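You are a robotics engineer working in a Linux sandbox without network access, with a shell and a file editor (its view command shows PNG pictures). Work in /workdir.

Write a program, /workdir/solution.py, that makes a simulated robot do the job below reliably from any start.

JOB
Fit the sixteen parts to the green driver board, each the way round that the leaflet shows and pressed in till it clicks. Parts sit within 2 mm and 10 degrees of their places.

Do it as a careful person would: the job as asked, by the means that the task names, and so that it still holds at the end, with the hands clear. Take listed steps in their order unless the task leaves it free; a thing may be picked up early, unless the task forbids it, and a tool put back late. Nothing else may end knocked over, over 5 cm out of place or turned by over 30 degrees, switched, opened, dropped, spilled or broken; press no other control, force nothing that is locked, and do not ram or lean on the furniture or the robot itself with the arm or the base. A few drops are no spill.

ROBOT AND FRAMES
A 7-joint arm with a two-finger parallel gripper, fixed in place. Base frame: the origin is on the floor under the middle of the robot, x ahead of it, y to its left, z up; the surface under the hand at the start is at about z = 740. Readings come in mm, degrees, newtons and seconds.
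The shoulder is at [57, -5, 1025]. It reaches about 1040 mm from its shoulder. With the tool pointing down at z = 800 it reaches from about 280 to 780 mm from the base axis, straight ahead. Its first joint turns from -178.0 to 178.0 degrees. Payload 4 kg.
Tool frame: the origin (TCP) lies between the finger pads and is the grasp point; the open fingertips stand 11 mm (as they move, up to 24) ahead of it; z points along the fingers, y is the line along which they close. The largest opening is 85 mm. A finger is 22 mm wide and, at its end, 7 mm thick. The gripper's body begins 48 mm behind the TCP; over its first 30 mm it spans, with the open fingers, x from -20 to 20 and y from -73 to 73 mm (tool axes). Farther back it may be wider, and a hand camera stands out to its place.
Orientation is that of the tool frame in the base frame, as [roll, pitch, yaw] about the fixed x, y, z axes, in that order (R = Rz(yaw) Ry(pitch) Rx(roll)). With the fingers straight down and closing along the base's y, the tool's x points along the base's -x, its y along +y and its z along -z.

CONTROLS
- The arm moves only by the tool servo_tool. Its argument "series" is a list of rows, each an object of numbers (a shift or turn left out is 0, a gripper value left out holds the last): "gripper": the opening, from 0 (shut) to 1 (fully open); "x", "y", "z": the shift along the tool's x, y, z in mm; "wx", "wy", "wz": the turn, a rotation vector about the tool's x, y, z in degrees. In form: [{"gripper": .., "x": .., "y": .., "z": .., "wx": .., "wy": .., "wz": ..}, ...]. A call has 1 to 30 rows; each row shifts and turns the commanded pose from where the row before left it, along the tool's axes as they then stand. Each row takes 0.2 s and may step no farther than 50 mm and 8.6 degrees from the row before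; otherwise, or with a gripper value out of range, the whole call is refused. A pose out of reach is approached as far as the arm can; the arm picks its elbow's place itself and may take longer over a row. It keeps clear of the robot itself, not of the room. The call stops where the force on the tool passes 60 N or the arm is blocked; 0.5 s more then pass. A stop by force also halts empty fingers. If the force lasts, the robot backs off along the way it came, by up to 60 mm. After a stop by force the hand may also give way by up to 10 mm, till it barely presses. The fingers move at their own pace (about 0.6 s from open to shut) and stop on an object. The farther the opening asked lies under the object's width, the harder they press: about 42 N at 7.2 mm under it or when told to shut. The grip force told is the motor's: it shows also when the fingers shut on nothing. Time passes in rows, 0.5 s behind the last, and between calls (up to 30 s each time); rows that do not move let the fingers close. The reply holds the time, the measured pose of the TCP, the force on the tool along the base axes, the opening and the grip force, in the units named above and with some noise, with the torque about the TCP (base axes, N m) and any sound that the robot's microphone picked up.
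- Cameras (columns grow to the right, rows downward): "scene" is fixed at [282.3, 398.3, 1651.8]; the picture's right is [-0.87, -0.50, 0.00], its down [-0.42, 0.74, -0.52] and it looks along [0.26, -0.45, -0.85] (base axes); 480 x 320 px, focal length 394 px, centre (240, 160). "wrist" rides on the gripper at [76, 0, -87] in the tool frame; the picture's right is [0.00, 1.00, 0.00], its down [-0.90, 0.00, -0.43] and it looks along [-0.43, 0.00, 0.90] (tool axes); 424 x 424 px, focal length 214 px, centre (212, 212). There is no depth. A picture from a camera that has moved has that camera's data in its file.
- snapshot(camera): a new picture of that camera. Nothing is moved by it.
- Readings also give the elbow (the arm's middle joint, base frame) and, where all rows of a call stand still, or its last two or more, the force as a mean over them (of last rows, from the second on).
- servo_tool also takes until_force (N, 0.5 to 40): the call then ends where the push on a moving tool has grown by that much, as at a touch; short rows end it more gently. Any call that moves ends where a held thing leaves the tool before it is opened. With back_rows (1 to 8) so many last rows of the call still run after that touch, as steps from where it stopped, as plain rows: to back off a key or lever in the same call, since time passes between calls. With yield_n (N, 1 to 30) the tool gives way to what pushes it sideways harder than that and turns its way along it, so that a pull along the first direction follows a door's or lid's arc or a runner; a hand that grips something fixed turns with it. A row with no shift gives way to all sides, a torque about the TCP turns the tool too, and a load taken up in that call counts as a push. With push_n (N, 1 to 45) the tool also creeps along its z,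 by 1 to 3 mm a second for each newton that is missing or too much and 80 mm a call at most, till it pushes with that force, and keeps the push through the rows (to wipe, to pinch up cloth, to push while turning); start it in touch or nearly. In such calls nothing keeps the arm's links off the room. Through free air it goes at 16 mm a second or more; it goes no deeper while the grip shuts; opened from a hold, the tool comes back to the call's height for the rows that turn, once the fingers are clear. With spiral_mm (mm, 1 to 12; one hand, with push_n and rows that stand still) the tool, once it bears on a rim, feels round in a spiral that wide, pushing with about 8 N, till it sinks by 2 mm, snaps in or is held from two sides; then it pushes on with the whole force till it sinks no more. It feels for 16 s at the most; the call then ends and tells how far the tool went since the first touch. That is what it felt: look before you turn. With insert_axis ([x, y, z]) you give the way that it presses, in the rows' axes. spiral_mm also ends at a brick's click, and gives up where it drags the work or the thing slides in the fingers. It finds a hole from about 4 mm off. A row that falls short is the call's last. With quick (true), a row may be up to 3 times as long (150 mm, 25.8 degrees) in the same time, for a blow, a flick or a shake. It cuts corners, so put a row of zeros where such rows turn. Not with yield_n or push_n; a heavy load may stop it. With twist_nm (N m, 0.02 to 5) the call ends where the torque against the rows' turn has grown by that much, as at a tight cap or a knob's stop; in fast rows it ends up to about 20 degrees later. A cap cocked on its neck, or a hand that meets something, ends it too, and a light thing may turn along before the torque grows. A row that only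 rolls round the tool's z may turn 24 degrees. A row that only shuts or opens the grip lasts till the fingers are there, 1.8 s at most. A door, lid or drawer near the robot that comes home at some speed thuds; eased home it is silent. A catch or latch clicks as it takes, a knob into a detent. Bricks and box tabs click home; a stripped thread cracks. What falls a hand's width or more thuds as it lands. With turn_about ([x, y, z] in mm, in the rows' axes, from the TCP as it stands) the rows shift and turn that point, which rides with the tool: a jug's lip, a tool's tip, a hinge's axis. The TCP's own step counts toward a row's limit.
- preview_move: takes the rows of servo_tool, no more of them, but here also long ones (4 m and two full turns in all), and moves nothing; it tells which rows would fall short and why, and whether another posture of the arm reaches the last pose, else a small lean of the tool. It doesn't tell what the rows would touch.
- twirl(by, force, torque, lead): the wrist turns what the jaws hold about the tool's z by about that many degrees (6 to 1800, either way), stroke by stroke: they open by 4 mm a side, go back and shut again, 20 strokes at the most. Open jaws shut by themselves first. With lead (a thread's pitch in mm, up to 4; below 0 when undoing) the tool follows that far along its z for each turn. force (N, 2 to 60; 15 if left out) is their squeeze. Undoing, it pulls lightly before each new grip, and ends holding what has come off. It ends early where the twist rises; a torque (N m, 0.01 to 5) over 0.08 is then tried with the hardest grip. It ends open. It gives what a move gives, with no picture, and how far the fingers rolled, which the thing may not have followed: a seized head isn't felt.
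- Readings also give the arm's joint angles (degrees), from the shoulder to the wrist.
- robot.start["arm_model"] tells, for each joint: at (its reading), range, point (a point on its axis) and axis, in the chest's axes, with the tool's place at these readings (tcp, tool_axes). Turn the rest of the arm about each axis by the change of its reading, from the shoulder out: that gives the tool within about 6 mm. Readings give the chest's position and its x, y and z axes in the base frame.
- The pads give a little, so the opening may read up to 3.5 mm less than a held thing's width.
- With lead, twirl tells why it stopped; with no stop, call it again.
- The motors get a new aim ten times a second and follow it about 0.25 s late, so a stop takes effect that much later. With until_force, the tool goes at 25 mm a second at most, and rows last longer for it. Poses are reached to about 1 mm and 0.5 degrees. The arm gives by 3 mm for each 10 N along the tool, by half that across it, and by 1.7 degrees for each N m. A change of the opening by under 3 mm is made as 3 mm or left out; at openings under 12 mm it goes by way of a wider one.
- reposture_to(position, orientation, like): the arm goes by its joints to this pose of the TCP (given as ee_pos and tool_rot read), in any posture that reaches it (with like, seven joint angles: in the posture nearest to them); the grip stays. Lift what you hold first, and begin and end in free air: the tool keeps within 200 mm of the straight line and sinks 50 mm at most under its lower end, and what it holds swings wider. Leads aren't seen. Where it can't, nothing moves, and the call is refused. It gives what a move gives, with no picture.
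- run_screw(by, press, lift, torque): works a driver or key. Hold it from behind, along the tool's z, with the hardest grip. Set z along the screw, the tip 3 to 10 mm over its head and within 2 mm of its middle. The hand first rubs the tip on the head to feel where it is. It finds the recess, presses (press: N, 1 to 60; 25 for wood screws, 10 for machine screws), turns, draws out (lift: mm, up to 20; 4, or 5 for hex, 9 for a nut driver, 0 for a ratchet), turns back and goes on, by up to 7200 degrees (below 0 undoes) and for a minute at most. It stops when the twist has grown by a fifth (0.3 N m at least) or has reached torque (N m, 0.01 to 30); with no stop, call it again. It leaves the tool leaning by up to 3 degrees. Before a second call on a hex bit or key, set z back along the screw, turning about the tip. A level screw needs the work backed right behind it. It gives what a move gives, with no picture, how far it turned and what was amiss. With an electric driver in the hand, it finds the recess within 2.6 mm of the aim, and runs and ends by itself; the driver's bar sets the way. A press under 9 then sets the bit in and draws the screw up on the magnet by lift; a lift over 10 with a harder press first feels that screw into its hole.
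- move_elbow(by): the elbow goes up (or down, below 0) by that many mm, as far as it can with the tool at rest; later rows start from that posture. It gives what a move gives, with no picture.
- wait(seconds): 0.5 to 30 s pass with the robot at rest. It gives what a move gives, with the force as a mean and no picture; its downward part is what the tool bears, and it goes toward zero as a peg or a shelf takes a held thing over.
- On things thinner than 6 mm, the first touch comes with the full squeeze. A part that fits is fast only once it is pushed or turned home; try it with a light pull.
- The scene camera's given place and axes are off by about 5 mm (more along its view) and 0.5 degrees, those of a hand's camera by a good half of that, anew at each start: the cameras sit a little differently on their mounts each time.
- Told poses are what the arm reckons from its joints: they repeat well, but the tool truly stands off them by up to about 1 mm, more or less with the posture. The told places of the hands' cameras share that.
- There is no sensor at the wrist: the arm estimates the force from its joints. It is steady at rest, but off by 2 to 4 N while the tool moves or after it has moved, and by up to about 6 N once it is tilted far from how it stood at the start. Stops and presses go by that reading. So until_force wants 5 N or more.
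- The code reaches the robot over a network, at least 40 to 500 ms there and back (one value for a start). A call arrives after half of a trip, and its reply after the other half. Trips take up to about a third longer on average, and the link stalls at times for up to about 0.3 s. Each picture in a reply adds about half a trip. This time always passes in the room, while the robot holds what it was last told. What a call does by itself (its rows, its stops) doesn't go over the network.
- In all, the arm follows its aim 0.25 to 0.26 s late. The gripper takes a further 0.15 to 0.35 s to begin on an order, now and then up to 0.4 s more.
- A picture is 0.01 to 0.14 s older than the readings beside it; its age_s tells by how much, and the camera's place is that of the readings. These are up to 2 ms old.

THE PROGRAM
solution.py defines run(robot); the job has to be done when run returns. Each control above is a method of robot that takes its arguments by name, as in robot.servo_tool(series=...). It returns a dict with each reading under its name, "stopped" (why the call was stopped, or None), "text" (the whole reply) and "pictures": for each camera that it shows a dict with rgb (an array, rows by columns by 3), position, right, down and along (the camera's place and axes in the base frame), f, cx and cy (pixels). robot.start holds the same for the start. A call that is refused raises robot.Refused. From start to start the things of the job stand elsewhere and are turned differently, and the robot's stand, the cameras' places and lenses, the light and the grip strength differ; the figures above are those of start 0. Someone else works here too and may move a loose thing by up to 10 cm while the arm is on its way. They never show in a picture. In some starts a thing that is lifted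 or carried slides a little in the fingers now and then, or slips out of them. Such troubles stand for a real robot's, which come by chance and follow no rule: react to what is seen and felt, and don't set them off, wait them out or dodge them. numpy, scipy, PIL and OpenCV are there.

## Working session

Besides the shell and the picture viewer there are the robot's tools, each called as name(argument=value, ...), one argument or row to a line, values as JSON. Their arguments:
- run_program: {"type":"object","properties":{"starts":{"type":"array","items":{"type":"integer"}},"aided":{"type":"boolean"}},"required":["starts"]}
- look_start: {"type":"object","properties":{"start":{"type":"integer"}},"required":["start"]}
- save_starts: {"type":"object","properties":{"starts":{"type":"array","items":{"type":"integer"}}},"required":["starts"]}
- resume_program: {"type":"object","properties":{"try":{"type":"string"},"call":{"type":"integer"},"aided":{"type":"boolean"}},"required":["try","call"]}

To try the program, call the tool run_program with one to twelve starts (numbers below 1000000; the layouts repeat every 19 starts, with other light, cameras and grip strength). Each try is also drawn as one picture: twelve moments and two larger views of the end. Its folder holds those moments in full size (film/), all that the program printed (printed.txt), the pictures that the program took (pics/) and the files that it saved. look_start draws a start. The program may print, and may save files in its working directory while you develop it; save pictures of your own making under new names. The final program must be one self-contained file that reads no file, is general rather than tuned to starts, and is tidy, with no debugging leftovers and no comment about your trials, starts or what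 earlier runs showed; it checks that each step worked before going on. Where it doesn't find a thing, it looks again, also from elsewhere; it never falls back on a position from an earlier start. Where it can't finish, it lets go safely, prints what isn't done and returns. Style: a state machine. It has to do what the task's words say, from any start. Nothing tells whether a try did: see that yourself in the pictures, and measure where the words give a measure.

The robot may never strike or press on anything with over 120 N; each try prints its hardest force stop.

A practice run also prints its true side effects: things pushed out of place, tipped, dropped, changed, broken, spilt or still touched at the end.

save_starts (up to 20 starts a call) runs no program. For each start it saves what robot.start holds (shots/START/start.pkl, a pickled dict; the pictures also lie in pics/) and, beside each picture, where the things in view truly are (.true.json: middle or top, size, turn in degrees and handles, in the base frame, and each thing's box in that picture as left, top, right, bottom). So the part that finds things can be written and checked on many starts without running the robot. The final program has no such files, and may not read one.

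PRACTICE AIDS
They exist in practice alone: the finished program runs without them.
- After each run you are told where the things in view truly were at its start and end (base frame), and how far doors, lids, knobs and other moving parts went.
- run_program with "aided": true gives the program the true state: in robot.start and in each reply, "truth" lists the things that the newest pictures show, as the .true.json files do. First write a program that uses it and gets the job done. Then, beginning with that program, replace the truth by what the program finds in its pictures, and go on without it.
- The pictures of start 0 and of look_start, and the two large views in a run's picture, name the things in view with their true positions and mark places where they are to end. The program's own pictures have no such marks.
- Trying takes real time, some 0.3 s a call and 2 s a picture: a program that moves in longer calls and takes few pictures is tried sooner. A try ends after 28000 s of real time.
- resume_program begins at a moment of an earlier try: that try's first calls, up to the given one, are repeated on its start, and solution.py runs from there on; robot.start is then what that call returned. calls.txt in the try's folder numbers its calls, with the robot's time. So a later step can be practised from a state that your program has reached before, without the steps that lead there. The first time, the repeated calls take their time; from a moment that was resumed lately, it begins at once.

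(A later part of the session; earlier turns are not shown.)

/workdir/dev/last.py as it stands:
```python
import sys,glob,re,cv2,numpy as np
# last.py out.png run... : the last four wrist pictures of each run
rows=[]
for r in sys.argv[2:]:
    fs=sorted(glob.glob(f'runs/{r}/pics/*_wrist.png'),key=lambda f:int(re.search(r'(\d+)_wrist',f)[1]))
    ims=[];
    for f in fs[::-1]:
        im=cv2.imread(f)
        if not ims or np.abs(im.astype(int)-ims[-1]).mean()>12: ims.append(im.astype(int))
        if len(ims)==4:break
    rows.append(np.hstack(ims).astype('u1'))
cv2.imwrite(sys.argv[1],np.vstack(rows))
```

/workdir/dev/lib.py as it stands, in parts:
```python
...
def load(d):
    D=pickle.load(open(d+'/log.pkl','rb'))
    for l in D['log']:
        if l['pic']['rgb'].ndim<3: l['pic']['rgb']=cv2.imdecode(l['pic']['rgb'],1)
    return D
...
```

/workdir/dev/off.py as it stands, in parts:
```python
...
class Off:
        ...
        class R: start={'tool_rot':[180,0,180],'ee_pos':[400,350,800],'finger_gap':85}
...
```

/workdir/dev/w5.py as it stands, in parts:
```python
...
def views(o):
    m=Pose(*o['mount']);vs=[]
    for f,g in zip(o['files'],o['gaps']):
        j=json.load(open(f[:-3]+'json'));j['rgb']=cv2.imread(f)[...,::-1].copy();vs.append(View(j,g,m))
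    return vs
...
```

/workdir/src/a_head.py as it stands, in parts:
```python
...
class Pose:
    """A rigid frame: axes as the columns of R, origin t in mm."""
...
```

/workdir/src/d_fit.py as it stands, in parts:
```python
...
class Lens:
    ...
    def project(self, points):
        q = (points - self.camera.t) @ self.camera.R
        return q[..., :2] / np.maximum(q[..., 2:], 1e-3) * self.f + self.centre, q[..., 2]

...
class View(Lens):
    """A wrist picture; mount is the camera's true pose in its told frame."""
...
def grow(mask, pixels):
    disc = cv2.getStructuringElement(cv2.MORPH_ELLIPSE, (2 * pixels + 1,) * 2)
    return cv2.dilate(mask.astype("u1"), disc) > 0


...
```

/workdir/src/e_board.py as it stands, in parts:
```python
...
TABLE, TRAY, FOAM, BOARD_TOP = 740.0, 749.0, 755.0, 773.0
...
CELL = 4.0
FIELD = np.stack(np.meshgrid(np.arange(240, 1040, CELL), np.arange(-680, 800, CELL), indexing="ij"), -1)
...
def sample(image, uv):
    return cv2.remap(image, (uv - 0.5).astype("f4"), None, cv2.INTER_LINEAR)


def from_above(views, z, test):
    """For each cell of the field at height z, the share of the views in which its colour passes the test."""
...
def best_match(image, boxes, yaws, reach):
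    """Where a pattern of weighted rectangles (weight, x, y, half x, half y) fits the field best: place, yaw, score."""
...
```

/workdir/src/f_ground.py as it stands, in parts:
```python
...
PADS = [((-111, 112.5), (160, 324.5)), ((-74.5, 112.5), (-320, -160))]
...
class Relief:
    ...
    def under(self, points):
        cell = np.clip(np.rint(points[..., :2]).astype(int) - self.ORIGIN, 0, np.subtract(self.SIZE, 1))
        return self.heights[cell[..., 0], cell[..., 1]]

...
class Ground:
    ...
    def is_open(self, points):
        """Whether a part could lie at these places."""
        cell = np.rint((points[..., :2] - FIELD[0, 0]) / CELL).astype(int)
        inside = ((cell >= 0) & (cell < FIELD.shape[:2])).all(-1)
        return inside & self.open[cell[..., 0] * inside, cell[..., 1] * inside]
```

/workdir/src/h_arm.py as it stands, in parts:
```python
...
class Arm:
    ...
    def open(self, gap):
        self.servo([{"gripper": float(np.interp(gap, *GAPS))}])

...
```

```bash
cd /workdir && cat src/f_ground.py && cat src/j_job.py | sed -n 1,330p
```

```text
# --------------------------------------------------------------------------- the ground that the parts lie on
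#
# The tray's and the leaflet's frames lie on the table, with x away from the robot.

PADS = [((-111, 112.5), (160, 324.5)), ((-74.5, 112.5), (-320, -160))]
HOLDERS = [((80, 92), (-299, -281)), ((14.5, 26.5), (-292, -268)), ((-45.5, -33.5), (-292, -268))]
TRAY_SHAPE = Shape([Solid("white", 150, 350, (0, TRAY - TABLE)), *[Solid("red", x, y, (0, FOAM - TABLE)) for x, y in PADS],
                    *[Solid("red", x, y, (0, FOAM + 7 - TABLE)) for x, y in HOLDERS]])
LABEL_SHAPE = Shape([Solid("white", (-144, -124), (239, 339), (0, TRAY - TABLE))])
LEAFLET_SHAPE = Shape([Solid("white", (0, 20), 216, (0, 300))])
LEAFLET_LEAN = 29
# Where the leaflet does not show from any side, the hand keeps out of the whole space behind the tray.
BEHIND_TRAY = Pose(turn(LEAFLET_LEAN * Y), (TRAY_SHAPE.hi[0] + 20, 0, 0))
TABLE_TOP = ((-350, 330), (-620, 600))


def is_pink(tone):
    return (tone[..., 1] > 0.08) & (tone[..., 2] > -0.14)


def is_pale(tone):
    return (tone[..., 0] > 4.85) & (tone[..., 2] > -0.2)


def is_cloth(tone):
    return (tone[..., 1] - tone[..., 2] < -0.36) & (tone[..., 2] > 0)


def find_tray(views):
    """The tray's pose, from its two pink pads; None if they are not in the views."""
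    boxes = [(weight, np.mean(x), np.mean(y), np.ptp(x) / 2 + rim, np.ptp(y) / 2 + rim)
             for x, y in PADS for weight, rim in ((2, 0), (-1, 16))]
    place, yaw, score = best_match(from_above(views, FOAM, is_pink), boxes, range(-12, 13, 2), 360)
    if score < 0.4:
        return None
    steps = np.linspace(0.05, 0.95, 14)[:, None]
    rims = [np.array([[x[i], y[j], FOAM - TABLE] for i, j in ((0, 0), (1, 0), (1, 1), (0, 1), (0, 0))]) for x, y in PADS]
    points = np.array([a + steps * (b - a) for rim in rims for a, b in zip(rim, rim[1:])])
    outward = np.array([np.cross(unit(side[1] - side[0]), Z) for side in points])[:, None]
    reds = [tones(blur(view.rgb, 0.7))[..., :2].sum(2) for view in views]

    def frame(p):
        return Pose(turn(p[2] / 5 * Z), (*p[:2], TABLE))

    def dullness(p, reach):
        total = 0
        for view, red in zip(views, reds):
            inner, outer = (view.project(frame(p) @ (points + side * reach * outward))[0] for side in (-1, 1))
            shown = np.minimum(*(sample(np.isinf(view.fingers).astype("f4"), uv) for uv in (inner, outer))) > 0.99
            total -= np.clip(sample(red, inner) - sample(red, outer), 0, 0.3)[shown].sum()
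        return total

    best = np.array([*place, 5 * yaw])
    for reach in (5, 1.5):
        best = optimize.minimize(dullness, best, (reach,), "Nelder-Mead", options={
            "initial_simplex": best + reach * np.vstack([np.zeros(3), np.eye(3)]), "xatol": 0.15, "fatol": 1}).x
    return frame(best)


def find_leaflet(views, tray):
    """The pose of the leaflet that leans behind the tray; None if it is not in the views."""
    pale = from_above(views, TABLE, is_pale)
    pale[(FIELD - tray.t[:2]) @ tray.R[:2, 0] < TRAY_SHAPE.hi[0] + 10] = 0
    place, yaw, score = best_match(pale, [(2, 10, 0, 10, 210), (-1, 2, 0, 18, 240)], range(-16, 17), 260)
    return Pose(turn(yaw * Z) @ turn(LEAFLET_LEAN * Y), (*place, TABLE)) if score > 0.4 else None


class Relief:
    """The height of everything on the table, on a grid of 1 mm."""

    ORIGIN, SIZE = FIELD[0, 0].astype(int), tuple(int(n * CELL) for n in FIELD.shape[:2])

    def __init__(self, heights):
        self.heights = heights

    def with_bodies(self, bodies):
        heights = self.heights.copy()
        for shape, pose in bodies:
            points, middle, distance = pose @ shape.tips, pose @ shape.middle, 100 * shape.radius
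            lo = np.maximum(points.min(0)[:2].astype(int) - 1 - self.ORIGIN, 0)
            hi = np.minimum(points.max(0)[:2].astype(int) + 2 - self.ORIGIN, self.SIZE)
            if (hi > lo).all():
                lens = Lens(Pose(np.c_[Y, X, -Z], middle + distance * Z), distance, self.SIZE)
                lens.centre = (middle[:2] - self.ORIGIN + 0.5)[::-1]
                area = heights[lo[0]:hi[0], lo[1]:hi[1]]
                np.maximum(area, middle[2] + distance - shape.draw(lens, pose, (*lo[::-1], *hi[::-1]))[1], out=area)
        return Relief(heights)

    def widened(self, margin):
        return Relief(cv2.dilate(self.heights, cv2.getStructuringElement(cv2.MORPH_ELLIPSE, (2 * margin + 1,) * 2)))

    def under(self, points):
        cell = np.clip(np.rint(points[..., :2]).astype(int) - self.ORIGIN, 0, np.subtract(self.SIZE, 1))
        return self.heights[cell[..., 0], cell[..., 1]]

    def clearance(self, points):
        """How far the lowest of these points (along the last axis but one) is above the relief."""
        return (points[..., 2] - self.under(points)).min(-1)


class Ground:
    """What stands fixed on the table: the tray, the leaflet and the cloth."""

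    def __init__(self, views, tray, leaflet):
        self.tray, self.leaflet = tray, leaflet
        local = (FIELD - tray.t[:2]) @ tray.R[:2, :2]
        cloth = (from_above(views, TABLE + 8, is_cloth) > 0.4) & (np.abs(local) > TRAY_SHAPE.hi[:2] + 12).any(2)
        cloth = cv2.morphologyEx(cloth.astype("u1"), cv2.MORPH_OPEN, np.ones((7, 7), "u1"))
        for outline in cv2.findContours(grow(cloth, 3).astype("u1"), cv2.RETR_EXTERNAL, cv2.CHAIN_APPROX_SIMPLE)[0]:
            cv2.fillConvexPoly(cloth, cv2.convexHull(outline), 1)
        cloth = cloth > 0
        behind = (FIELD - leaflet.t[:2]) @ np.c_[unit(leaflet.R[:2, 0]), leaflet.R[:2, 1]]
        on_table = np.all([(lo < local[..., i]) & (local[..., i] < hi) for i, (lo, hi) in enumerate(TABLE_TOP)], 0)
        self.open = on_table & ~cloth & ~((behind[..., 0] > 0) & (np.abs(behind[..., 1]) < LEAFLET_SHAPE.hi[1]))
        heights = np.where(local[..., 1] > TABLE_TOP[1][1], 2000, np.where(cloth, TABLE + 25, TABLE)).astype("f4")
        relief = Relief(np.kron(heights, np.ones((int(CELL),) * 2, "f4")))
        self.relief = relief.with_bodies([(TRAY_SHAPE, tray), (LEAFLET_SHAPE, leaflet)])

    def is_open(self, points):
        """Whether a part could lie at these places."""
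        cell = np.rint((points[..., :2] - FIELD[0, 0]) / CELL).astype(int)
        inside = ((cell >= 0) & (cell < FIELD.shape[:2])).all(-1)
        return inside & self.open[cell[..., 0] * inside, cell[..., 1] * inside]


# --------------------------------------------------------------------------- the job

SURVEY = [(550, 0, (-330, -60, 210, 480)), (650, 15, (360, 100, -160, -380)), (770, 25, (-260, -30, 200, 430))]
SURVEY_SHIFTS = [(0, 0, 1000), (-45, 70, 965), (-70, -60, 980), (-130, 20, 955)]
BOARD_STEPS = (None, None, 2.2, 1.5, 1, 0.7, 0.7)
HOVER, PROBES = 4.5, [0, 1, -1, 0]
WIPE = np.array([(2.8, 0), (-2.8, 0), (0, 0), (0, 1.8), (0, -1.8), (0, 0)])
PICKS_PER_ROUND, ROUNDS = 12, 3
CLEAR = BOARD_TOP + 200


class Job:
    """A state machine: each state is a method that does one step, checks it and gives the next state."""

    def __init__(self, robot):
        self.arm = Arm(robot)
        self.board = self.ground = None
        self.jolted = False
        self.loose, self.fitted, self.mirages = [], {}, []
        self.tries, self.surveys, self.round = collections.Counter(), 0, 1
        # The socket being filled, the part for it and the search for that part.
        self.socket = self.part = self.last_place = None
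        self.searches, self.unsure = 0, False
        # The tool's pose when it gripped, the part's pose in the tool then and now, and the plan for it.
        self.taken = self.gripped = self.hold = self.plan = self.twin = self.place = None
        self.width = 0
        # The board as it shows around the socket, its pose under the push, and the tries at this socket.
        self.local = self.tipped = None
        self.borne = self.misses = self.presses = 0

    # ---- what is known

    def bodies(self, without=None):
        """The shapes and poses of the sockets and of all parts but one."""
        return ([(s.shape, self.board @ s.mouth) for s in SOCKETS]
                + [(SHAPES[s.kind], self.board @ pose) for s, pose in self.fitted.items()]
                + [(p.shape, p.pose) for p in self.loose if p is not without])

    def obstacles(self, without=None):
        if self.ground is None:
            return Obstacles(Relief(np.full(Relief.SIZE, BOARD_TOP + 30, "f4")))
        return Obstacles(self.ground.relief.with_bodies([(BOARD_SHAPE, self.board)] + self.bodies(without)))

    def bedding(self):
        """The relief that loose parts rest on."""
        return self.ground.relief.with_bodies([(BOARD_SHAPE, self.board)] + self.bodies()[:len(SOCKETS) + len(self.fitted)])

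    def evidences(self, views, without=None):
        bodies = self.bodies(without)
        return [Evidence(view, self.ground, self.board, bodies) for view in views]

    def missing(self):
        return collections.Counter(s.kind for s in SOCKETS if s not in self.fitted) - collections.Counter(p.kind for p in self.loose)

    def is_over_board(self, place, margin=0):
        return (np.abs((self.board.inv() @ place)[:2]) < BOARD_SHAPE.hi[:2] + margin).all()

    def replace(self, old, new=None):
        self.loose = [p for p in self.loose if p is not old] + ([new] if new else [])
        if old is self.part:
            self.part = new

    def spot_missing(self, views):
        """Adds the parts that these views show and that are not known yet."""
        def is_new(part):
            return not any(map(part.overlaps, self.loose)) and not any(
                kind == part.kind and np.linalg.norm(place - part.middle) < 12 for kind, place in self.mirages)

        while self.missing() and (found := spot_parts(self.evidences(views), self.missing(), self.ground, self.bedding(), is_new)):
            self.loose += found

    def study(self, part, views):
        """Sightings, the best first, of a loose part from the views that show its place."""
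        evidences = showing(self.evidences(views, part), part.middle, 6)
        return locate(part.kind, evidences, part.pose, self.bedding(), self.bodies(part)) if evidences else []

    def spots(self, obstacles):
        return free_spots(self.socket.kind, self.ground, obstacles, self.arm.aim.t, [place for _, place in self.mirages])

    def refind_board(self, views):
        """Fits the board, which may have been pushed or have tipped, to new views. Tells whether it is there."""
        others = [(p.shape, p.pose) for p in self.loose]
        board, _, misfit = fit_board(views, self.board, BOARD_STEPS, self.fitted, others)
        if misfit < BOARD_MISFIT:
            self.board = board
        return misfit < BOARD_MISFIT

    def track_board(self, views, others=()):
        """Finds the board as it shows around the socket in new views. Tells whether it is still in its place."""
        others = [(p.shape, p.pose) for p in self.loose] + list(others)
        self.local, misfits = adjust_board(views, self.board, self.socket, self.fitted, others)
        moved = np.linalg.norm(self.local @ self.socket.mouth.t - self.board @ self.socket.mouth.t)
        return moved < 3.5 and (len(misfits) < 3 or np.median(misfits) < BOARD_MISFIT)

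    def track_held(self, view, jarred=False):
        """Follows the part in the fingers. Tells whether it is there."""
        if self.arm.is_empty:
            return False
        self.hold = in_hand(self.socket.kind, view, self.gripped, self.bodies(), jarred)
        return True

    def is_askew(self):
        """Whether the opening tells that the part is not held across the planned faces."""
        return not -3.2 < self.arm.gap - self.width < 2.2

    def sits_badly(self):
        """Whether a fuse, which has little hold between the pads, has slid in them or is jammed from corner to corner."""
        shape = SHAPES[self.socket.kind]
        moved = np.linalg.norm(self.hold @ shape.middle - self.gripped @ shape.middle)
        return moved > 2 + self.doubt() / 3 or self.arm.gap > 2 * shape.hi[0] + 0.9 + self.doubt() / 15

    def offset(self, pose, board):
        """A part's pose in the frame of the socket's mouth."""
        return (board @ Pose(self.twin, self.socket.mouth.t)).inv() @ pose

    # ---- looking

    def look_at(self, place, earlier=(), distance=110):
        """A view of a place from a new side, as a list; empty if the camera cannot get there."""
        obstacles = self.obstacles()
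        pose = viewpoint(place, obstacles, self.arm.aim, earlier, distance)
        return [self.arm.look()] if pose and self.arm.travel(pose, obstacles, gap=OPEN) else []

    def look_around(self, places, distance):
        views = []
        for place in places:
            views += self.look_at(place, views, distance)
        return views

    def look_over_board(self, count):
        return self.look_around([self.board @ (x, 0, 0) for x in np.linspace(-50, 50, count)], 160)

    def look_over_table(self):
        """Views of the whole table, from other places than the last time."""
        views, obstacles = [], self.obstacles()
        shift = np.array(SURVEY_SHIFTS[self.surveys % len(SURVEY_SHIFTS)])
        self.surveys += 1
        for x, lean, ys in SURVEY:
            for y in ys:
                axes = pointing_down(0, leaning(lean, 0))
                if self.arm.travel(Pose(axes, shift + (x, min(y, 480 - shift[1]), 0) - axes @ CAMERA_IN_TOOL.t), obstacles, gap=OPEN):
                    views.append(self.arm.look())
        return views

    # ---- states: finding things

    def survey(self):
        """Finds the tray, the leaflet, the board and the parts, and calibrates the camera's mount on the board."""
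        views = self.look_over_table()
        board, tray = spot_board(views), find_tray(views)
        leaflet = tray and find_leaflet(views, tray)
        if tray and not leaflet and self.tries["survey"] > 1:
            leaflet = tray @ BEHIND_TRAY
        if board and leaflet:
            self.board, self.ground = board, Ground(views, tray, leaflet)
            if near := self.look_over_board(5):
                board = fit_board(near, board, (None,), self.fitted)[0]
                self.board, self.arm.mount, misfit = fit_board(near + views, board, BOARD_STEPS, self.fitted, calibrate=True)
                if misfit < BOARD_MISFIT:
                    self.ground, self.loose = Ground(views, find_tray(views) or tray, leaflet), []
                    self.spot_missing(views + near)
                    return self.choose
        self.tries["survey"] += 1
        return self.survey if self.tries["survey"] < 5 else self.leave

    def choose(self):
        """Takes up the next empty socket in the leaflet's order, and a part for it."""
        waiting = [s for s in SOCKETS if s not in self.fitted and self.tries[s] < PICKS_PER_ROUND * self.round]
        if not waiting:
            return self.review
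        if waiting[0] is not self.socket:
            self.socket, self.searches = waiting[0], 0
        parts = [p for p in self.loose if p.kind == self.socket.kind]
        if not parts:
            return self.seek
        self.part = min(parts, key=lambda p: (not self.is_over_board(p.middle),
                                              np.linalg.norm(p.middle - self.arm.aim.t) + 300 * self.doubt() * RANDOM.random()))
        return self.inspect

    def doubt(self):
        """How much chance is let into the plans, so that what has failed is not done again the same way."""
        return min(1.5 * self.tries["failures", self.socket], 6)

    def failed(self, state):
        """Counts a failure, which may also have moved the board, and goes on to this state."""
        self.tries["failures", self.socket] += 1
        self.jolted = True
        return state

    def resurvey(self):
        """Finds the board anew, and goes back to the part."""
        self.jolted = False
        if not self.refind_board(self.look_over_board(4)):
            return self.survey
        return self.inspect if self.part in self.loose else self.seek

    def seek(self):
        """Looks for a part that is not where it was: first around its last place, then all over the table."""
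        if self.jolted:
            return self.resurvey
        self.searches += 1
        if self.last_place is not None:
            places = [self.last_place + turn(bearing * Z) @ X * 45 for bearing in (0, 120, 240)]
            views = self.look_around(places, 190) + (self.look_over_board(3) if self.is_over_board(self.last_place, 50) else [])
            self.last_place = None
        elif self.searches < 8:
            views = self.look_over_table() + self.look_over_board(4)
            if not self.refind_board(views):
                return self.survey
            self.loose = [p for p in self.loose if (near := showing(self.evidences(views, p), p.middle, 3))
                          and Sighting(p.kind, p.pose, None, 0.17, near, None).support > 0]
        else:
            self.tries[self.socket] = PICKS_PER_ROUND * self.round
            return self.choose
        self.spot_missing(views)
        if self.searches > 1 and self.missing()[self.socket.kind]:
            del self.mirages[:1]
        return self.seek if self.searches == 1 and self.missing()[self.socket.kind] else self.choose

    def inspect(self):
        """Looks at the part from several sides until it is sure how it lies, and at its neighbours with it."""
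        if self.jolted:
            return self.resurvey
        if self.tries[self.socket] >= PICKS_PER_ROUND * self.round:
            return self.choose
        views, sightings = self.look_at(self.part.middle), None
        for count in range(2, 7):
            views += self.look_at(self.part.middle, views)
            found = self.study(self.part, views)
            if not found or not found[0].is_real():
                if found and found[0].support > 0 and count < 4:
                    continue
                return self.dismiss(views)
            self.replace(self.part, found[0])
            if sightings is None:
                self.study_neighbours(views)
            sightings = found
            fits = self.part.misfit < (0.45 if self.part.kind in MODULE_TOPS else 0.27)
            if count > 2 and fits and lead(sightings) > 0.145 - 0.015 * count:
                break
        self.unsure = lead(sightings) < 0.07 and self.part.kind != "capacitor" and self.tries["unsure", self.socket] < 2
        self.mirages = [m for m in self.mirages if m[0] != self.part.kind]
        return self.pick

    def study_neighbours(self, views):
        self.spot_missing(views)
        for other in [p for p in self.loose if p is not self.part and np.linalg.norm(p.middle - self.part.middle) < 65]:
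            if (seen := self.study(other, views)) and not seen[0].overlaps(self.part):
                self.replace(other, seen[0] if seen[0].is_real() else None)

    def dismiss(self, views):
        """Notes that the part is not where it seemed to be."""
        self.mirages.append((self.part.kind, self.part.middle))
        self.last_place = self.part.middle
        self.replace(self.part)
        self.spot_missing(views)
        self.tries[self.socket] += 0.5
        return self.choose

    # ---- states: handling a part

    def pick(self):
        """Chooses a grasp, checks the part's place from just above it, and takes it."""
        self.tries[self.socket] += 1
        arm, part, obstacles = self.arm, self.part, self.obstacles(self.part)
        sunk = np.clip(self.bedding().clearance(part.pose @ part.shape.tips), -2, 2)
        part.pose = part.pose.shifted(-sunk * Z)
        self.plan = Plan(self.socket, self.board, obstacles)
        choice, rough = self.plan.first_grasp(part.pose, obstacles, self.doubt()), False
        if choice is None or self.tries["failures", self.socket] % 4 == 3:
            choice, rough = rough_grasp(part, obstacles, self.doubt()), True
            if choice is None or self.tries["failures", self.socket] % 4 == 2:
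                return self.drag
            self.failed(None)
        _, grasp, self.width, slack = choice
        tool = part.pose @ grasp
        fingers = tool @ hand_points(self.width, slack)[0]
        gap, away = obstacles.fine.clearance(fingers), unit(Z - tool.R[2, 1] * tool.R[:, 1])
        height = max((part.pose @ part.shape.tips)[:, 2].max() - fingers[:, 2].min() + 6, 14)
        if not arm.travel(tool.shifted(height * away), self.obstacles(), gap=self.width + 2 * slack):
            return self.failed(self.inspect)

        view, expected = arm.look(), part.pose.shifted(sunk * Z)
        prior = (expected, information(Pose(t=part.middle), expected.t, (0.5, 0.5, 0.35), (0.8, 0.8, 1)))
        fit = refine(part.kind, [view], expected, self.bodies(part), prior=prior, wary=True)
        seen = Sighting(part.kind, *fit, self.evidences([view], part), None)
        if seen.support < 0.15 * part.support and not seen.is_real() or np.linalg.norm(seen.middle - part.middle) > 4:
            return self.failed(self.inspect)

        tool = seen.pose @ grasp
        arm.reach(tool.shifted(height * away), rest=0)
        reached = arm.reach(tool.shifted(3 * away), rest=0)
        feels_ground = gap < (3 if part.kind in FUSES else 1)
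        if reached and not arm.reach(tool.shifted(-(gap + 2.5) * feels_ground * away), 0.7):
            arm.shift(0.3 * away)
        if reached:
            tool = arm.measured()
            arm.grip(self.width)
        gripped = reached and not arm.is_empty
        if not gripped:
            arm.open(self.width + 2 * slack)
        arm.shift(8 * away, 4, rest=0)
        arm.shift(24 * Z, rest=2)
        if not gripped:
            return self.failed(self.inspect)
        self.replace(part)
        self.last_place, self.taken = part.middle, tool
        hold = tool.inv() @ seen.pose
        hold = Pose(swing(hold.R @ grasp.R[:, 1], Y) @ hold.R, hold @ part.shape.middle) @ Pose(t=-part.shape.middle)
        self.hold = self.gripped = hold.shifted(-(hold @ grasp.t)[1] * Y)
        return self.put_aside if rough or self.is_askew() else self.weigh

    def drag(self):
        """Slides a part that cannot be gripped to a better place, with a fingertip on its top."""
        arm, part = self.arm, self.part
        if choice := dragging(part, self.board, self.ground, self.obstacles(part), self.doubt()):
            _, tool, gap, shift = choice
            if arm.travel(tool.shifted(40 * Z), self.obstacles(), gap=gap):
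                arm.reach(tool.shifted(4 * Z), 5, rest=0)
                arm.push(-Z, 5, 10)
                arm.follow([arm.aim.shifted(shift)], 3, push_n=5, insert_axis=(arm.aim.R.T @ -Z).tolist())
                arm.withdraw(45 * Z)
                part.pose, part.middle = part.pose.shifted(shift * 0.7), part.middle + shift * 0.7
        return self.failed(self.inspect)

    def weigh(self):
        """Sees how the part sits in the fingers, and decides whether it can go in like that."""
        if not self.track_held(self.arm.look()):
```

```bash
cd /workdir && ls runs/043_start135 | head; cat runs/043_start135/printed.txt | tail -30; ls runs/043_start135/pics | wc -l; ls runs/043_start135/pics | head -60 | tr '\n' ' '; python3 dev/last.py pics/last.png 043_start127 043_start128 043_start129 043_start130; python3 dev/last.py pics/last2.png 043_start132 043_start137 043_start139 043_start135
```

```text
calls.txt
film
film.png
pics
printed.txt
solution.py
Not fitted: capacitor, yellow fuse, red fuse, relay.
3854
000_scene.json 000_scene.png 000_wrist.json 000_wrist.png 004_wrist.json 004_wrist.png 007_wrist.json 007_wrist.png 011_wrist.json 011_wrist.png 012_wrist.json 012_wrist.png 015_wrist.json 015_wrist.png 016_wrist.json 016_wrist.png 020_wrist.json 020_wrist.png 023_wrist.json 023_wrist.png 027_wrist.json 027_wrist.png 030_wrist.json 030_wrist.png 031_wrist.json 031_wrist.png 035_wrist.json 035_wrist.png 036_wrist.json 036_wrist.png 039_wrist.json 039_wrist.png 043_wrist.json 043_wrist.png 046_wrist.json 046_wrist.png 050_wrist.json 050_wrist.png 053_wrist.json 053_wrist.png 057_wrist.json 057_wrist.png 058_wrist.json 058_wrist.png 063_wrist.json 063_wrist.png 064_wrist.json 064_wrist.png 068_wrist.json 068_wrist.png 069_wrist.json 069_wrist.png 073_wrist.json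 073_wrist.png 077_wrist.json 077_wrist.png 078_wrist.json 078_wrist.png 084_wrist.json 084_wrist.png 
```

```bash
cd /workdir && cat > dev/z1.py <<'EOF'
exec(open('dev/off.py').read())
import time
t=time.time()
o=Off('043_start135');job=o.job;g=job.ground
print('tray',g.tray.t,np.degrees(np.arctan2(g.tray.R[1,0],g.tray.R[0,0])),'leaflet',g.leaflet.t,g.leaflet.R[:,0],'board',job.board.t,time.time()-t)
P=np.array([(494,-315,760),(568,-331,760),(730,-256,750)],float)
print(g.is_open(P), g.relief.under(P))
im=np.dstack([g.open*120]*3).astype('u1')
for p in P:
    c=np.rint((p[:2]-FIELD[0,0])/CELL).astype(int);cv2.circle(im,(int(c[1]),int(c[0])),3,(0,0,255),1)
im=cv2.resize(im[::-1,::-1],None,fx=2,fy=2,interpolation=0)
top=np.vstack([np.hstack([cv2.resize(v.rgb[...,::-1].astype('u1'),(318,318)) for v in o.views[4*i:4*i+4]]) for i in range(3)])
cv2.imwrite('pics/z1a.png',im);cv2.imwrite('pics/z1b.png',top)
EOF
python3 dev/z1.py
```

```text
tray [571.78 423.81 740.  ] 12.225686785625612 leaflet [864.   8. 740.] [ 0.87  0.   -0.48] board [503.8  -23.38 771.25] 3.6385397911071777
[False False False] [740. 740. 740.]
```

View /workdir/pics/z1a.png

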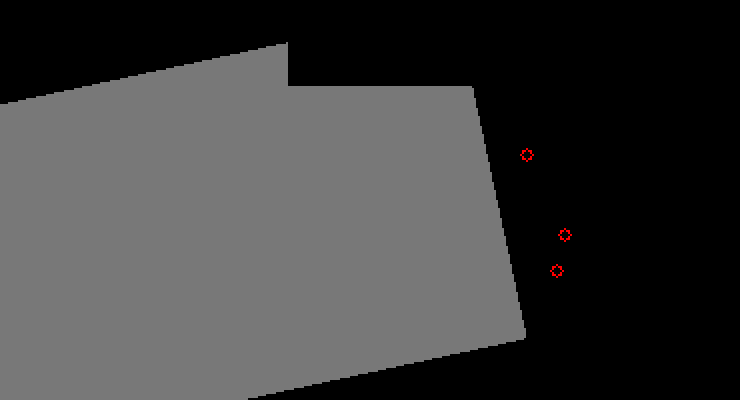

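View /workdir/pics/z1b.png

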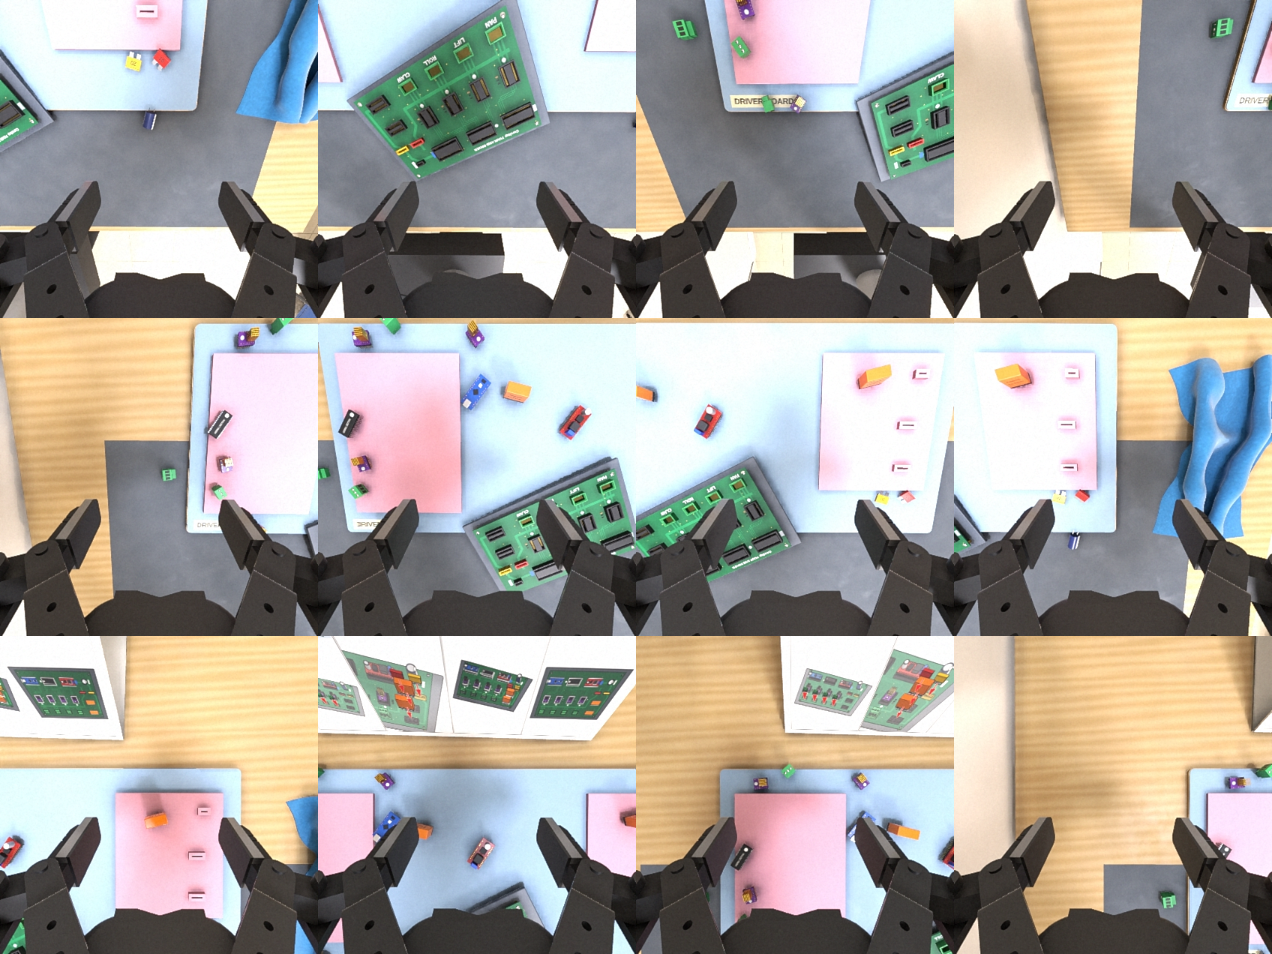

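```bash
cd /workdir && grep -n "def best_match" -A22 src/*.py; grep -n "def from_above" -A22 src/*.py; grep -n "def tones" -A10 src/*.py; grep -n "^FIELD\|^CELL" src/*.py; grep -n "def spot_board" -A16 src/e_board.py; sed -n 560,630p src/j_job.py
```

```text
src/e_board.py:31:def best_match(image, boxes, yaws, reach):
src/e_board.py-32-    """Where a pattern of weighted rectangles (weight, x, y, half x, half y) fits the field best: place, yaw, score."""
src/e_board.py-33-    steps = np.arange(-(reach // CELL), reach // CELL + 1) * CELL
src/e_board.py-34-    grid = np.stack(np.meshgrid(steps, steps, indexing="ij"), -1)
src/e_board.py-35-    best = (None, None, -math.inf)
src/e_board.py-36-    for yaw in yaws:
src/e_board.py-37-        local, pattern = grid @ turn(yaw * Z)[:2, :2], 0
src/e_board.py-38-        for weight, *box in boxes:
src/e_board.py-39-            pattern = pattern + weight * np.clip((box[2:] - np.abs(local - box[:2])) / CELL + 0.5, 0, 1).prod(-1)
src/e_board.py-40-        scores = cv2.filter2D(image, -1, pattern.astype("f4"), borderType=cv2.BORDER_CONSTANT) / np.maximum(pattern, 0).sum()
src/e_board.py-41-        cell = np.unravel_index(scores.argmax(), scores.shape)
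src/e_board.py-42-        if scores[cell] > best[2]:
src/e_board.py-43-            best = (FIELD[cell], yaw, scores[cell])
src/e_board.py-44-    return best
src/e_board.py-45-
src/e_board.py-46-
src/e_board.py-47-def is_green(tone):
src/e_board.py-48-    return (tone[..., 1] < -0.15) & (tone[..., 2] < -0.1)
src/e_board.py-49-
src/e_board.py-50-
src/e_board.py-51-def spot_board(views):
src/e_board.py-52-    """The rough pose of the board, from its green with the sockets as holes in it; None if it is not in the views."""
src/e_board.py-53-    green = from_above(views, BOARD_TOP - 5, is_green)
src/e_board.py:19:def from_above(views, z, test):
src/e_board.py-20-    """For each cell of the field at height z, the share of the views in which its colour passes the test."""
src/e_board.py-21-    votes = weights = 1e-3
src/e_board.py-22-    for view in views:
src/e_board.py-23-        uv, depth = view.project(np.dstack([FIELD, np.full(FIELD.shape[:2], z)]))
src/e_board.py-24-        clear = (~grow(np.isfinite(view.fingers), 6)).astype("f4")
src/e_board.py-25-        weight = sample(clear, uv) * (depth > 50) * (200 / np.maximum(depth, 50)) ** 2
src/e_board.py-26-        votes = votes + weight * sample(test(tones(blur(view.rgb, 1))).astype("f4"), uv)
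src/e_board.py-27-        weights = weights + weight
src/e_board.py-28-    return (votes / (weights + 0.02)).astype("f4")
src/e_board.py-29-
src/e_board.py-30-
src/e_board.py-31-def best_match(image, boxes, yaws, reach):
src/e_board.py-32-    """Where a pattern of weighted rectangles (weight, x, y, half x, half y) fits the field best: place, yaw, score."""
src/e_board.py-33-    steps = np.arange(-(reach // CELL), reach // CELL + 1) * CELL
src/e_board.py-34-    grid = np.stack(np.meshgrid(steps, steps, indexing="ij"), -1)
src/e_board.py-35-    best = (None, None, -math.inf)
src/e_board.py-36-    for yaw in yaws:
src/e_board.py-37-        local, pattern = grid @ turn(yaw * Z)[:2, :2], 0
src/e_board.py-38-        for weight, *box in boxes:
src/e_board.py-39-            pattern = pattern + weight * np.clip((box[2:] - np.abs(local - box[:2])) / CELL + 0.5, 0, 1).prod(-1)
src/e_board.py-40-        scores = cv2.filter2D(image, -1, pattern.astype("f4"), borderType=cv2.BORDER_CONSTANT) / np.maximum(pattern, 0).sum()
src/e_board.py-41-        cell = np.unravel_index(scores.argmax(), scores.shape)
src/e_board.py:9:def tones(rgb):
src/e_board.py-10-    """Log brightness and the two log colour ratios (red and blue against green)."""
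src/e_board.py-11-    logs = np.log(np.asarray(rgb, "f4") + 14)
src/e_board.py-12-    return np.stack([logs.mean(-1), logs[..., 0] - logs[..., 1], logs[..., 2] - logs[..., 1]], -1)
src/e_board.py-13-
src/e_board.py-14-
src/e_board.py-15-def sample(image, uv):
src/e_board.py-16-    return cv2.remap(image, (uv - 0.5).astype("f4"), None, cv2.INTER_LINEAR)
src/e_board.py-17-
src/e_board.py-18-
src/e_board.py-19-def from_above(views, z, test):
src/e_board.py:5:CELL = 4.0
src/e_board.py:6:FIELD = np.stack(np.meshgrid(np.arange(240, 1040, CELL), np.arange(-680, 800, CELL), indexing="ij"), -1)
51:def spot_board(views):
52-    """The rough pose of the board, from its green with the sockets as holes in it; None if it is not in the views."""
53-    green = from_above(views, BOARD_TOP - 5, is_green)
54-    boxes = [(2, 0, 0, 108, 70), (-1, 0, 0, 122, 84)]
55-    boxes += [(-3, *s.mouth.t[:2], *s.shape.hi[:2]) for s in SOCKETS if s.kind != "plug"]
56-    _, yaw, _ = best_match(green, boxes, range(0, 360, 6), 150)
57-    place, yaw, score = best_match(green, boxes, yaw + np.arange(-4, 5), 150)
58-    return Pose(turn(yaw * Z), (*place, BOARD_TOP)) if score > 0.3 else None
59-
60-
61-def sockets_in_view(view, board):
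62-    """The sockets whose middles the view shows, the nearest first."""
63-    uv, depth = view.project(board @ np.array([s.mouth.t for s in SOCKETS]))
64-    inside = ((uv > 0) & (uv < view.size)).all(1) & (depth < 300)
65-    return [SOCKETS[i] for i in np.argsort(depth) if inside[i] and view.fingers[int(uv[i, 1]), int(uv[i, 0])] > depth[i]]
66-
67-
                if not arm.clicked:
                    self.bear(force, 12)
            home = self.presses > 1 and height() < 0.8
        else:
            self.presses = math.inf
        self.bear(3, 6)
        arm.withdraw(40 * up)
        return self.settle if home else self.verify

    def settle(self):
        """The part is as deep as it goes, so there is no click to wait for."""
        if not self.tries["reviewed", self.socket]:
            print(f"The {self.socket.kind} is as deep as it goes, but no click was heard.")
        self.fitted[self.socket] = Pose(self.twin, self.socket.home.t)
        return self.choose

    # ---- states: ending

    def review(self):
        """Looks the board over, feels for parts that do not show or may have popped out, and goes back to empty sockets."""
        views = self.look_over_board(4)
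        if views and self.refind_board(views):
            for socket in self.fitted:
                shaken = any(np.linalg.norm(place - self.board @ socket.mouth.t) < 55 for place in self.arm.pops)
                if not self.tries["reviewed", socket] and (shaken or looks_empty(views, self.board, socket, self.fitted)):
                    self.tries["reviewed", socket] += 1
                    pose = self.fitted.pop(socket)
                    self.socket, self.twin, self.presses = socket, pose.R, 1
                    self.part = Sighting(socket.kind, self.board @ pose, None, 0.17, self.evidences(views[:1]), None)
                    return self.press
        self.round, self.searches = self.round + 1, 0
        return self.choose if len(self.fitted) < len(SOCKETS) and self.round <= ROUNDS else self.leave

    def recover(self):
        """After a call that was refused or a step that could not be worked out: takes the hand up and frees it."""
        self.tries["broken off"] += 1
        self.arm.withdraw(30 * Z)
        if self.tries["broken off"] > 8:
            return self.leave
        if self.hold:
            return self.put_aside
        return self.choose if self.ground else self.survey

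    def leave(self):
        """Lowers what is still held until it touches, lets go and takes the open hand up, clear of everything."""
        arm = self.arm
        if self.hold and not arm.is_empty:
            arm.shift(min(TABLE - arm.aim.t[2], 0) * Z, 4, until_force=TOUCH)
            arm.open(arm.gap + 2 * WIDE)
        arm.shift(max(CLEAR - arm.aim.t[2], 0) * Z)
        arm.open(OPEN)
        if self.board:
            arm.travel(Pose(pointing_down(yaw_and_lean(arm.aim.R)[0]), (*self.board.t[:2], CLEAR)), self.obstacles())
        return self.report

    def report(self):
        """Tells what is not done."""
        left = [s.kind for s in SOCKETS if s not in self.fitted]
        print("Not fitted: " + ", ".join(left) + "." if left else "All sixteen parts are fitted.")


def run(robot):
    """Runs the job's states until there is no next one."""
    job = Job(robot)
    state = job.survey
    while state:
        try:
            state = state()
        except (robot.Refused, ArithmeticError, LookupError, ValueError) as trouble:
            print(f"The step {state.__name__} was broken off: {trouble}")
            state = {job.recover: job.leave, job.leave: job.report}.get(state, job.recover)
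```

```bash
cd /workdir && for r in runs/034_* runs/037_* runs/039_* runs/040_* runs/043_*; do n=$(wc -l < $r/calls.txt); f=$(ls $r/pics | wc -l); a=$(stat -c %y $r/pics/004_wrist.png 2>/dev/null| cut -c12-19); b=$(stat -c %y $r/calls.txt | cut -c12-19); c=$(stat -c %y $r/solution.py | cut -c12-19); echo $r calls $n pics $((f/2)) sol $c first $a end $b $(tail -1 $r/calls.txt | cut -c1-40); done; ls -d runs/* | wc -l; for r in runs/*; do [ -d $r/pics ] && [ $(ls $r/pics | wc -l) -gt 40 ] && echo -n "$(basename $r) "; done
```

```text
runs/034_start100 calls 984 pics 268 sol 23:15:01 first 00:00:00 end 00:00:00 984 1605.2 s servo_tool
runs/034_start101 calls 1389 pics 405 sol 23:15:32 first end 00:00:00 1389 2213.0 s servo_tool
runs/034_start102 calls 1027 pics 264 sol 23:15:00 first 00:00:00 end 00:00:00 1027 1635.0 s servo_tool
runs/034_start103 calls 1151 pics 351 sol 23:15:02 first 00:00:00 end 00:00:00 1151 1681.2 s servo_tool
runs/034_start104 calls 2171 pics 579 sol 23:15:29 first end 00:00:00 2171 3750.5 s servo_tool
runs/034_start105 calls 1107 pics 303 sol 23:15:01 first 00:00:00 end 00:00:00 1107 1634.9 s servo_tool
runs/034_start106 calls 1139 pics 311 sol 23:15:32 first 00:00:00 end 00:00:00 1139 1682.8 s servo_tool
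runs/034_start107 calls 1041 pics 257 sol 23:15:32 first 00:00:00 end 00:00:00 1041 1700.2 s servo_tool
runs/037_start108 calls 1153 pics 290 sol 02:50:07 first 00:00:00 end 00:00:00 1153 1817.8 s servo_tool
runs/037_start109 calls 1095 pics 322 sol 02:50:06 first 00:00:00 end 00:00:00 1095 2147.4 s servo_tool
runs/037_start110 calls 1021 pics 229 sol 02:50:08 first 00:00:00 end 00:00:00 1021 1708.0 s servo_tool
runs/037_start111 calls 1043 pics 267 sol 02:49:47 first 00:00:00 end 00:00:00 1043 1947.0 s servo_tool
runs/037_start112 calls 1752 pics 544 sol 02:49:46 first 00:00:00 end 00:00:00 1752 2545.4 s servo_tool
runs/037_start113 calls 1017 pics 270 sol 02:50:07 first 00:00:00 end 00:00:00 1017 1706.3 s servo_tool
runs/037_start114 calls 1028 pics 288 sol 02:49:46 first 00:00:00 end 00:00:00 1028 1857.3 s servo_tool
runs/037_start115 calls 3650 pics 1030 sol 02:49:46 first end 00:00:00 3650 5608.9 s servo_tool
runs/039_start116 calls 1081 pics 250 sol 04:49:12 first 00:00:00 end 00:00:00 1081 1757.0 s servo_tool
runs/039_start117 calls 1273 pics 371 sol 04:49:12 first 00:00:00 end 00:00:00 1273 2439.9 s servo_tool
runs/039_start118 calls 1150 pics 297 sol 04:49:27 first 00:00:00 end 00:00:00 1150 1868.2 s servo_tool
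runs/039_start119 calls 1220 pics 360 sol 04:49:28 first 00:00:00 end 00:00:00 1220 2063.1 s servo_tool
runs/039_start120 calls 1170 pics 295 sol 04:49:28 first 00:00:00 end 00:00:00 1170 1886.6 s servo_tool
runs/039_start121 calls 1184 pics 279 sol 04:49:12 first 00:00:00 end 00:00:00 1184 2273.4 s servo_tool
runs/039_start122 calls 1229 pics 358 sol 04:49:27 first 00:00:00 end 00:00:00 1229 1986.5 s servo_tool
runs/039_start123 calls 1664 pics 403 sol 04:49:12 first 00:00:00 end 00:00:00 1664 2522.7 s servo_tool
runs/040_start124 calls 1210 pics 342 sol 05:36:59 first 00:00:00 end 00:00:00 1210 2091.5 s servo_tool
runs/040_start125 calls 1306 pics 332 sol 05:36:39 first 00:00:00 end 00:00:00 1306 2340.2 s servo_tool
runs/040_start126 calls 1196 pics 318 sol 05:36:59 first 00:00:00 end 00:00:00 1196 1987.9 s servo_tool
runs/040_start131 calls 1529 pics 420 sol 05:36:58 first 00:00:00 end 00:00:00 1529 2294.7 s servo_tool
runs/040_start133 calls 1024 pics 255 sol 05:36:59 first 00:00:00 end 00:00:00 1024 1616.5 s servo_tool
runs/040_start134 calls 1541 pics 465 sol 05:36:39 first end 00:00:00 1541 2722.4 s servo_tool
runs/040_start136 calls 1234 pics 349 sol 05:36:39 first end 00:00:00 1234 1874.4 s servo_tool
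runs/040_start142 calls 1446 pics 390 sol 05:36:39 first 00:00:00 end 00:00:00 1446 2344.2 s servo_tool
runs/043_start127 calls 1064 pics 268 sol 06:26:50 first 00:00:00 end 00:00:00 1064 1868.9 s servo_tool
runs/043_start128 calls 1243 pics 340 sol 06:26:28 first end 00:00:00 1243 2129.2 s servo_tool
runs/043_start129 calls 1255 pics 353 sol 06:26:49 first 00:00:00 end 00:00:00 1255 2015.5 s servo_tool
runs/043_start130 calls 1019 pics 269 sol 06:26:51 first 00:00:00 end 00:00:00 1019 1650.1 s servo_tool
runs/043_start132 calls 1256 pics 332 sol 06:26:28 first 00:00:00 end 00:00:00 1256 2184.2 s servo_tool
runs/043_start135 calls 5484 pics 1927 sol 06:26:52 first 00:00:00 end 00:00:00 5484 7660.3 s servo_tool
runs/043_start137 calls 1159 pics 332 sol 06:26:27 first 00:00:00 end 00:00:00 1159 1860.0 s servo_tool
runs/043_start139 calls 1020 pics 263 sol 06:26:28 first end 00:00:00 1020 1603.0 s servo_tool
162
004_start0 005_start0 006_start0 007_start22 007_start24 008_start19 008_start20 008_start21 008_start23 008_start25 008_start26 008_start27 008_start28 008_start29 009_start30 009_start31 009_start32 009_start33 009_start34 009_start35 009_start36 009_start37 011_start0 012_start0 012_start1 012_start7 013_start0 013_start7 015_start0 015_start1 015_start3 021_start1 021_start10 021_start3 021_start7 021_start9 023_start1 026_start11 026_start3 026_start8 026_start9 027_start0 027_start1 027_start2 027_start9 028_start12 028_start14 028_start15 028_start17 028_start3 028_start5 029_start4 029_start7 030_start10 030_start6 030_start7 031_start10 031_start11 031_start13 031_start16 031_start4 031_start6 031_start7 031_start8 032_start18 032_start38 032_start39 032_start40 032_start41 032_start43 032_start50 032_start52 033_start42 033_start44 033_start47 033_start53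 033_start55 033_start59 033_start62 033_start71 034_start100 034_start101 034_start102 034_start103 034_start104 034_start105 034_start106 034_start107 035_start100 035_start101 035_start102 035_start103 035_start104 035_start105 035_start106 035_start107 036_start10 036_start103 036_start44 036_start52 036_start72 036_start73 036_start74 036_start75 037_start108 037_start109 037_start110 037_start111 037_start112 037_start113 037_start114 037_start115 038_start103 038_start108 038_start109 038_start110 038_start111 038_start112 038_start113 038_start115 039_start116 039_start117 039_start118 039_start119 039_start120 039_start121 039_start122 039_start123 040_start124 040_start125 040_start126 040_start131 040_start133 040_start134 040_start136 040_start142 041_start126 043_start127 043_start128 043_start129 043_start130 043_start132 043_start135 043_start137 043_start139 
```

```bash
cd /workdir && cat > dev/z2.py <<'EOF'
exec(open('dev/lib.py').read())
def first_views(run):
    d='/workdir/runs/'+run;ns=sorted(int(f.split('/')[-1].split('_')[0]) for f in glob.glob(d+'/pics/*_wrist.json'))[1:]
    P={n:np.array(json.load(open(f'{d}/pics/{n:03d}_wrist.json'))['position']) for n in ns[:40]}
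    last=[n for n,m in zip(ns[:39],ns[1:40]) if not(m==n+1 and np.linalg.norm(P[n]-P[m])<4)]
    vs=[]
    for n in last[:12]:
        j=json.load(open(f'{d}/pics/{n:03d}_wrist.json'));j['rgb']=cv2.imread(f'{d}/pics/{n:03d}_wrist.png')[...,::-1].copy();vs.append(View(j,84.6,Pose()))
    return vs
def mean_rgb(views,z):
    votes=0;weights=1e-3
    for view in views:
        uv, depth = view.project(np.dstack([FIELD, np.full(FIELD.shape[:2], z)]))
        clear = (~grow(np.isfinite(view.fingers), 6)).astype("f4")
        weight = sample(clear, uv) * (depth > 50) * (200 / np.maximum(depth, 50)) ** 2
        votes = votes + weight[...,None] * sample(view.rgb.astype('f4'), uv); weights=weights+weight
    return votes/weights[...,None]
RUNS=[];seen=set()
for r in sorted(os.listdir('runs'),reverse=True):
    if '_start' not in r: continue
    b,s=r.split('_start')
    if b.isdigit() and int(b)>=27 and b not in('035','036','038','041','042') and s not in seen and len(glob.glob(f'runs/{r}/pics/*'))>100: RUNS.append(r);seen.add(s)
def is_tray_blue(tone):
    return (tone[...,2]>-0.03)&(tone[...,1]<-0.03)&(tone[...,0]>4.85)
if __name__=='__main__':
    import sys
    k=int(sys.argv[1]);out={}
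    for r in RUNS[k::2]:
        vs=first_views(r)
        pink=from_above(vs,FOAM,is_pink)
        boxes = [(weight, np.mean(x), np.mean(y), np.ptp(x) / 2 + rim, np.ptp(y) / 2 + rim) for x, y in PADS for weight, rim in ((2, 0), (-1, 16))]
        m=best_match(pink, boxes, range(-12, 13, 2), 360)
        out[r]=dict(pink=pink,rgb=mean_rgb(vs,FOAM).astype('u1'),m=m)
        print(r,m[0],m[1],round(float(m[2]),2),flush=True)
    pickle.dump(out,open(f'dev/z2_{k}.pkl','wb'))
EOF
(python3 dev/z2.py 0 > /tmp/a0.txt 2>&1 &  python3 dev/z2.py 1 > /tmp/a1.txt 2>&1; wait); sort /tmp/a0.txt /tmp/a1.txt | awk '{printf "%s | ", $0} NR%3==0{print ""}'
```

```text
027_start0 [660. -40.] 0 0.96 | 027_start1 [652. 164.] 0 0.95 | 027_start2 [652. -32.] 0 0.79 | 
027_start9 [652. 160.] 0 0.93 | 028_start12 [652. -36.] 0 0.93 | 028_start14 [704. 112.] 0 0.93 | 
028_start15 [700. -32.] 0 0.61 | 028_start17 [708. 116.] 0 0.67 | 028_start3 [652.  64.] 0 0.95 | 
028_start5 [656.  12.] 0 0.72 | 031_start10 [656. -40.] 0 0.93 | 031_start11 [656.  64.] 0 0.94 | 
031_start13 [660. -32.] 0 0.94 | 031_start16 [652.  16.] 0 0.9 | 031_start4 [656. -36.] 0 0.96 | 
031_start6 [656.  12.] 0 0.92 | 031_start7 [652.  60.] 0 0.89 | 031_start8 [652.  16.] 0 0.63 | 
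032_start18 [656. 164.] 0 0.88 | 032_start38 [660. -40.] 0 0.85 | 032_start39 [660. 164.] 0 0.94 | 
032_start40 [652. -36.] 0 0.95 | 032_start41 [652.  68.] 0 0.95 | 032_start43 [652.  16.] 0 0.94 | 
032_start50 [656. -36.] 0 0.85 | 032_start52 [700. 116.] 0 0.91 | 033_start42 [656. -32.] 0 0.96 | 
033_start44 [656.  16.] 0 0.93 | 033_start47 [652. 164.] 0 0.96 | 033_start53 [700. -36.] 0 0.93 | 
033_start55 [704. 116.] 0 0.52 | 033_start59 [656. -32.] 0 0.89 | 033_start62 [656.  16.] 0 0.9 | 
033_start71 [704. 112.] 0 0.92 | 034_start100 [652.  12.] 0 0.93 | 034_start101 [660.  16.] 0 0.95 | 
034_start102 [652.  60.] 0 0.94 | 034_start103 [660.  12.] 0 0.7 | 034_start104 [656. 160.] 0 0.78 | 
034_start105 [652. -36.] 0 0.9 | 034_start106 [648.  64.] 0 0.87 | 034_start107 [652. -36.] 0 0.95 | 
037_start108 [656. -36.] 0 0.81 | 037_start109 [700. 116.] 0 0.9 | 037_start110 [700. -36.] 0 0.86 | 
037_start111 [656.  12.] 0 0.9 | 037_start112 [708. 116.] 0 0.92 | 037_start113 [652. 164.] 0 0.95 | 
037_start114 [656. -40.] 0 0.95 | 037_start115 [652. 164.] 0 0.73 | 039_start116 [656. -32.] 0 0.92 | 
039_start117 [652.  60.] 0 0.64 | 039_start118 [660. -36.] 0 0.96 | 039_start119 [656.  16.] 0 0.88 | 
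039_start120 [656.  12.] 0 0.85 | 039_start121 [652.  64.] 0 0.91 | 039_start122 [656.  12.] 0 0.95 | 
039_start123 [652. 164.] 0 0.95 | 040_start124 [656. -36.] 0 0.65 | 040_start125 [652.  64.] 0 0.94 | 
040_start126 [656. -36.] 0 0.83 | 040_start131 [704. 112.] 0 0.95 | 040_start133 [660. -44.] 0 0.42 | 
040_start134 [652. 164.] 0 0.56 | 040_start136 [652.  64.] 0 0.95 | 040_start142 [652. 164.] 0 0.94 | 
043_start127 [656. -36.] 0 0.94 | 043_start128 [708. 116.] 0 0.93 | 043_start129 [704. -36.] 0 0.87 | 
043_start130 [652.  12.] 0 0.93 | 043_start132 [656. 164.] 0 0.82 | 043_start135 [576. 428.] 12 0.54 | 
043_start137 [652. -32.] 0 0.92 | 043_start139 [656.  16.] 0 0.97 | 
```

```bash
cd /workdir && cat > dev/z3.py <<'EOF'
import pickle,numpy as np,cv2
D={**pickle.load(open('dev/z2_0.pkl','rb')),**pickle.load(open('dev/z2_1.pkl','rb'))}
rs=sorted(D,key=lambda r:D[r]['m'][2])[:11]+sorted(D,key=lambda r:D[r]['m'][2])[-1:]
t=[]
for r in rs:
    a=D[r]['rgb'][::-1,::-1,::-1].copy();b=np.dstack([(D[r]['pink'][::-1,::-1]*255).astype('u1')]*3)
    cv2.putText(a,r,(5,15),0,.5,(0,0,255),1);t.append(np.vstack([a,b]))
cv2.imwrite('pics/z3.png',np.vstack([np.hstack(t[i*4:i*4+4]) for i in range(3)]))
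EOF
python3 dev/z3.py
```

```text
(no output)
```

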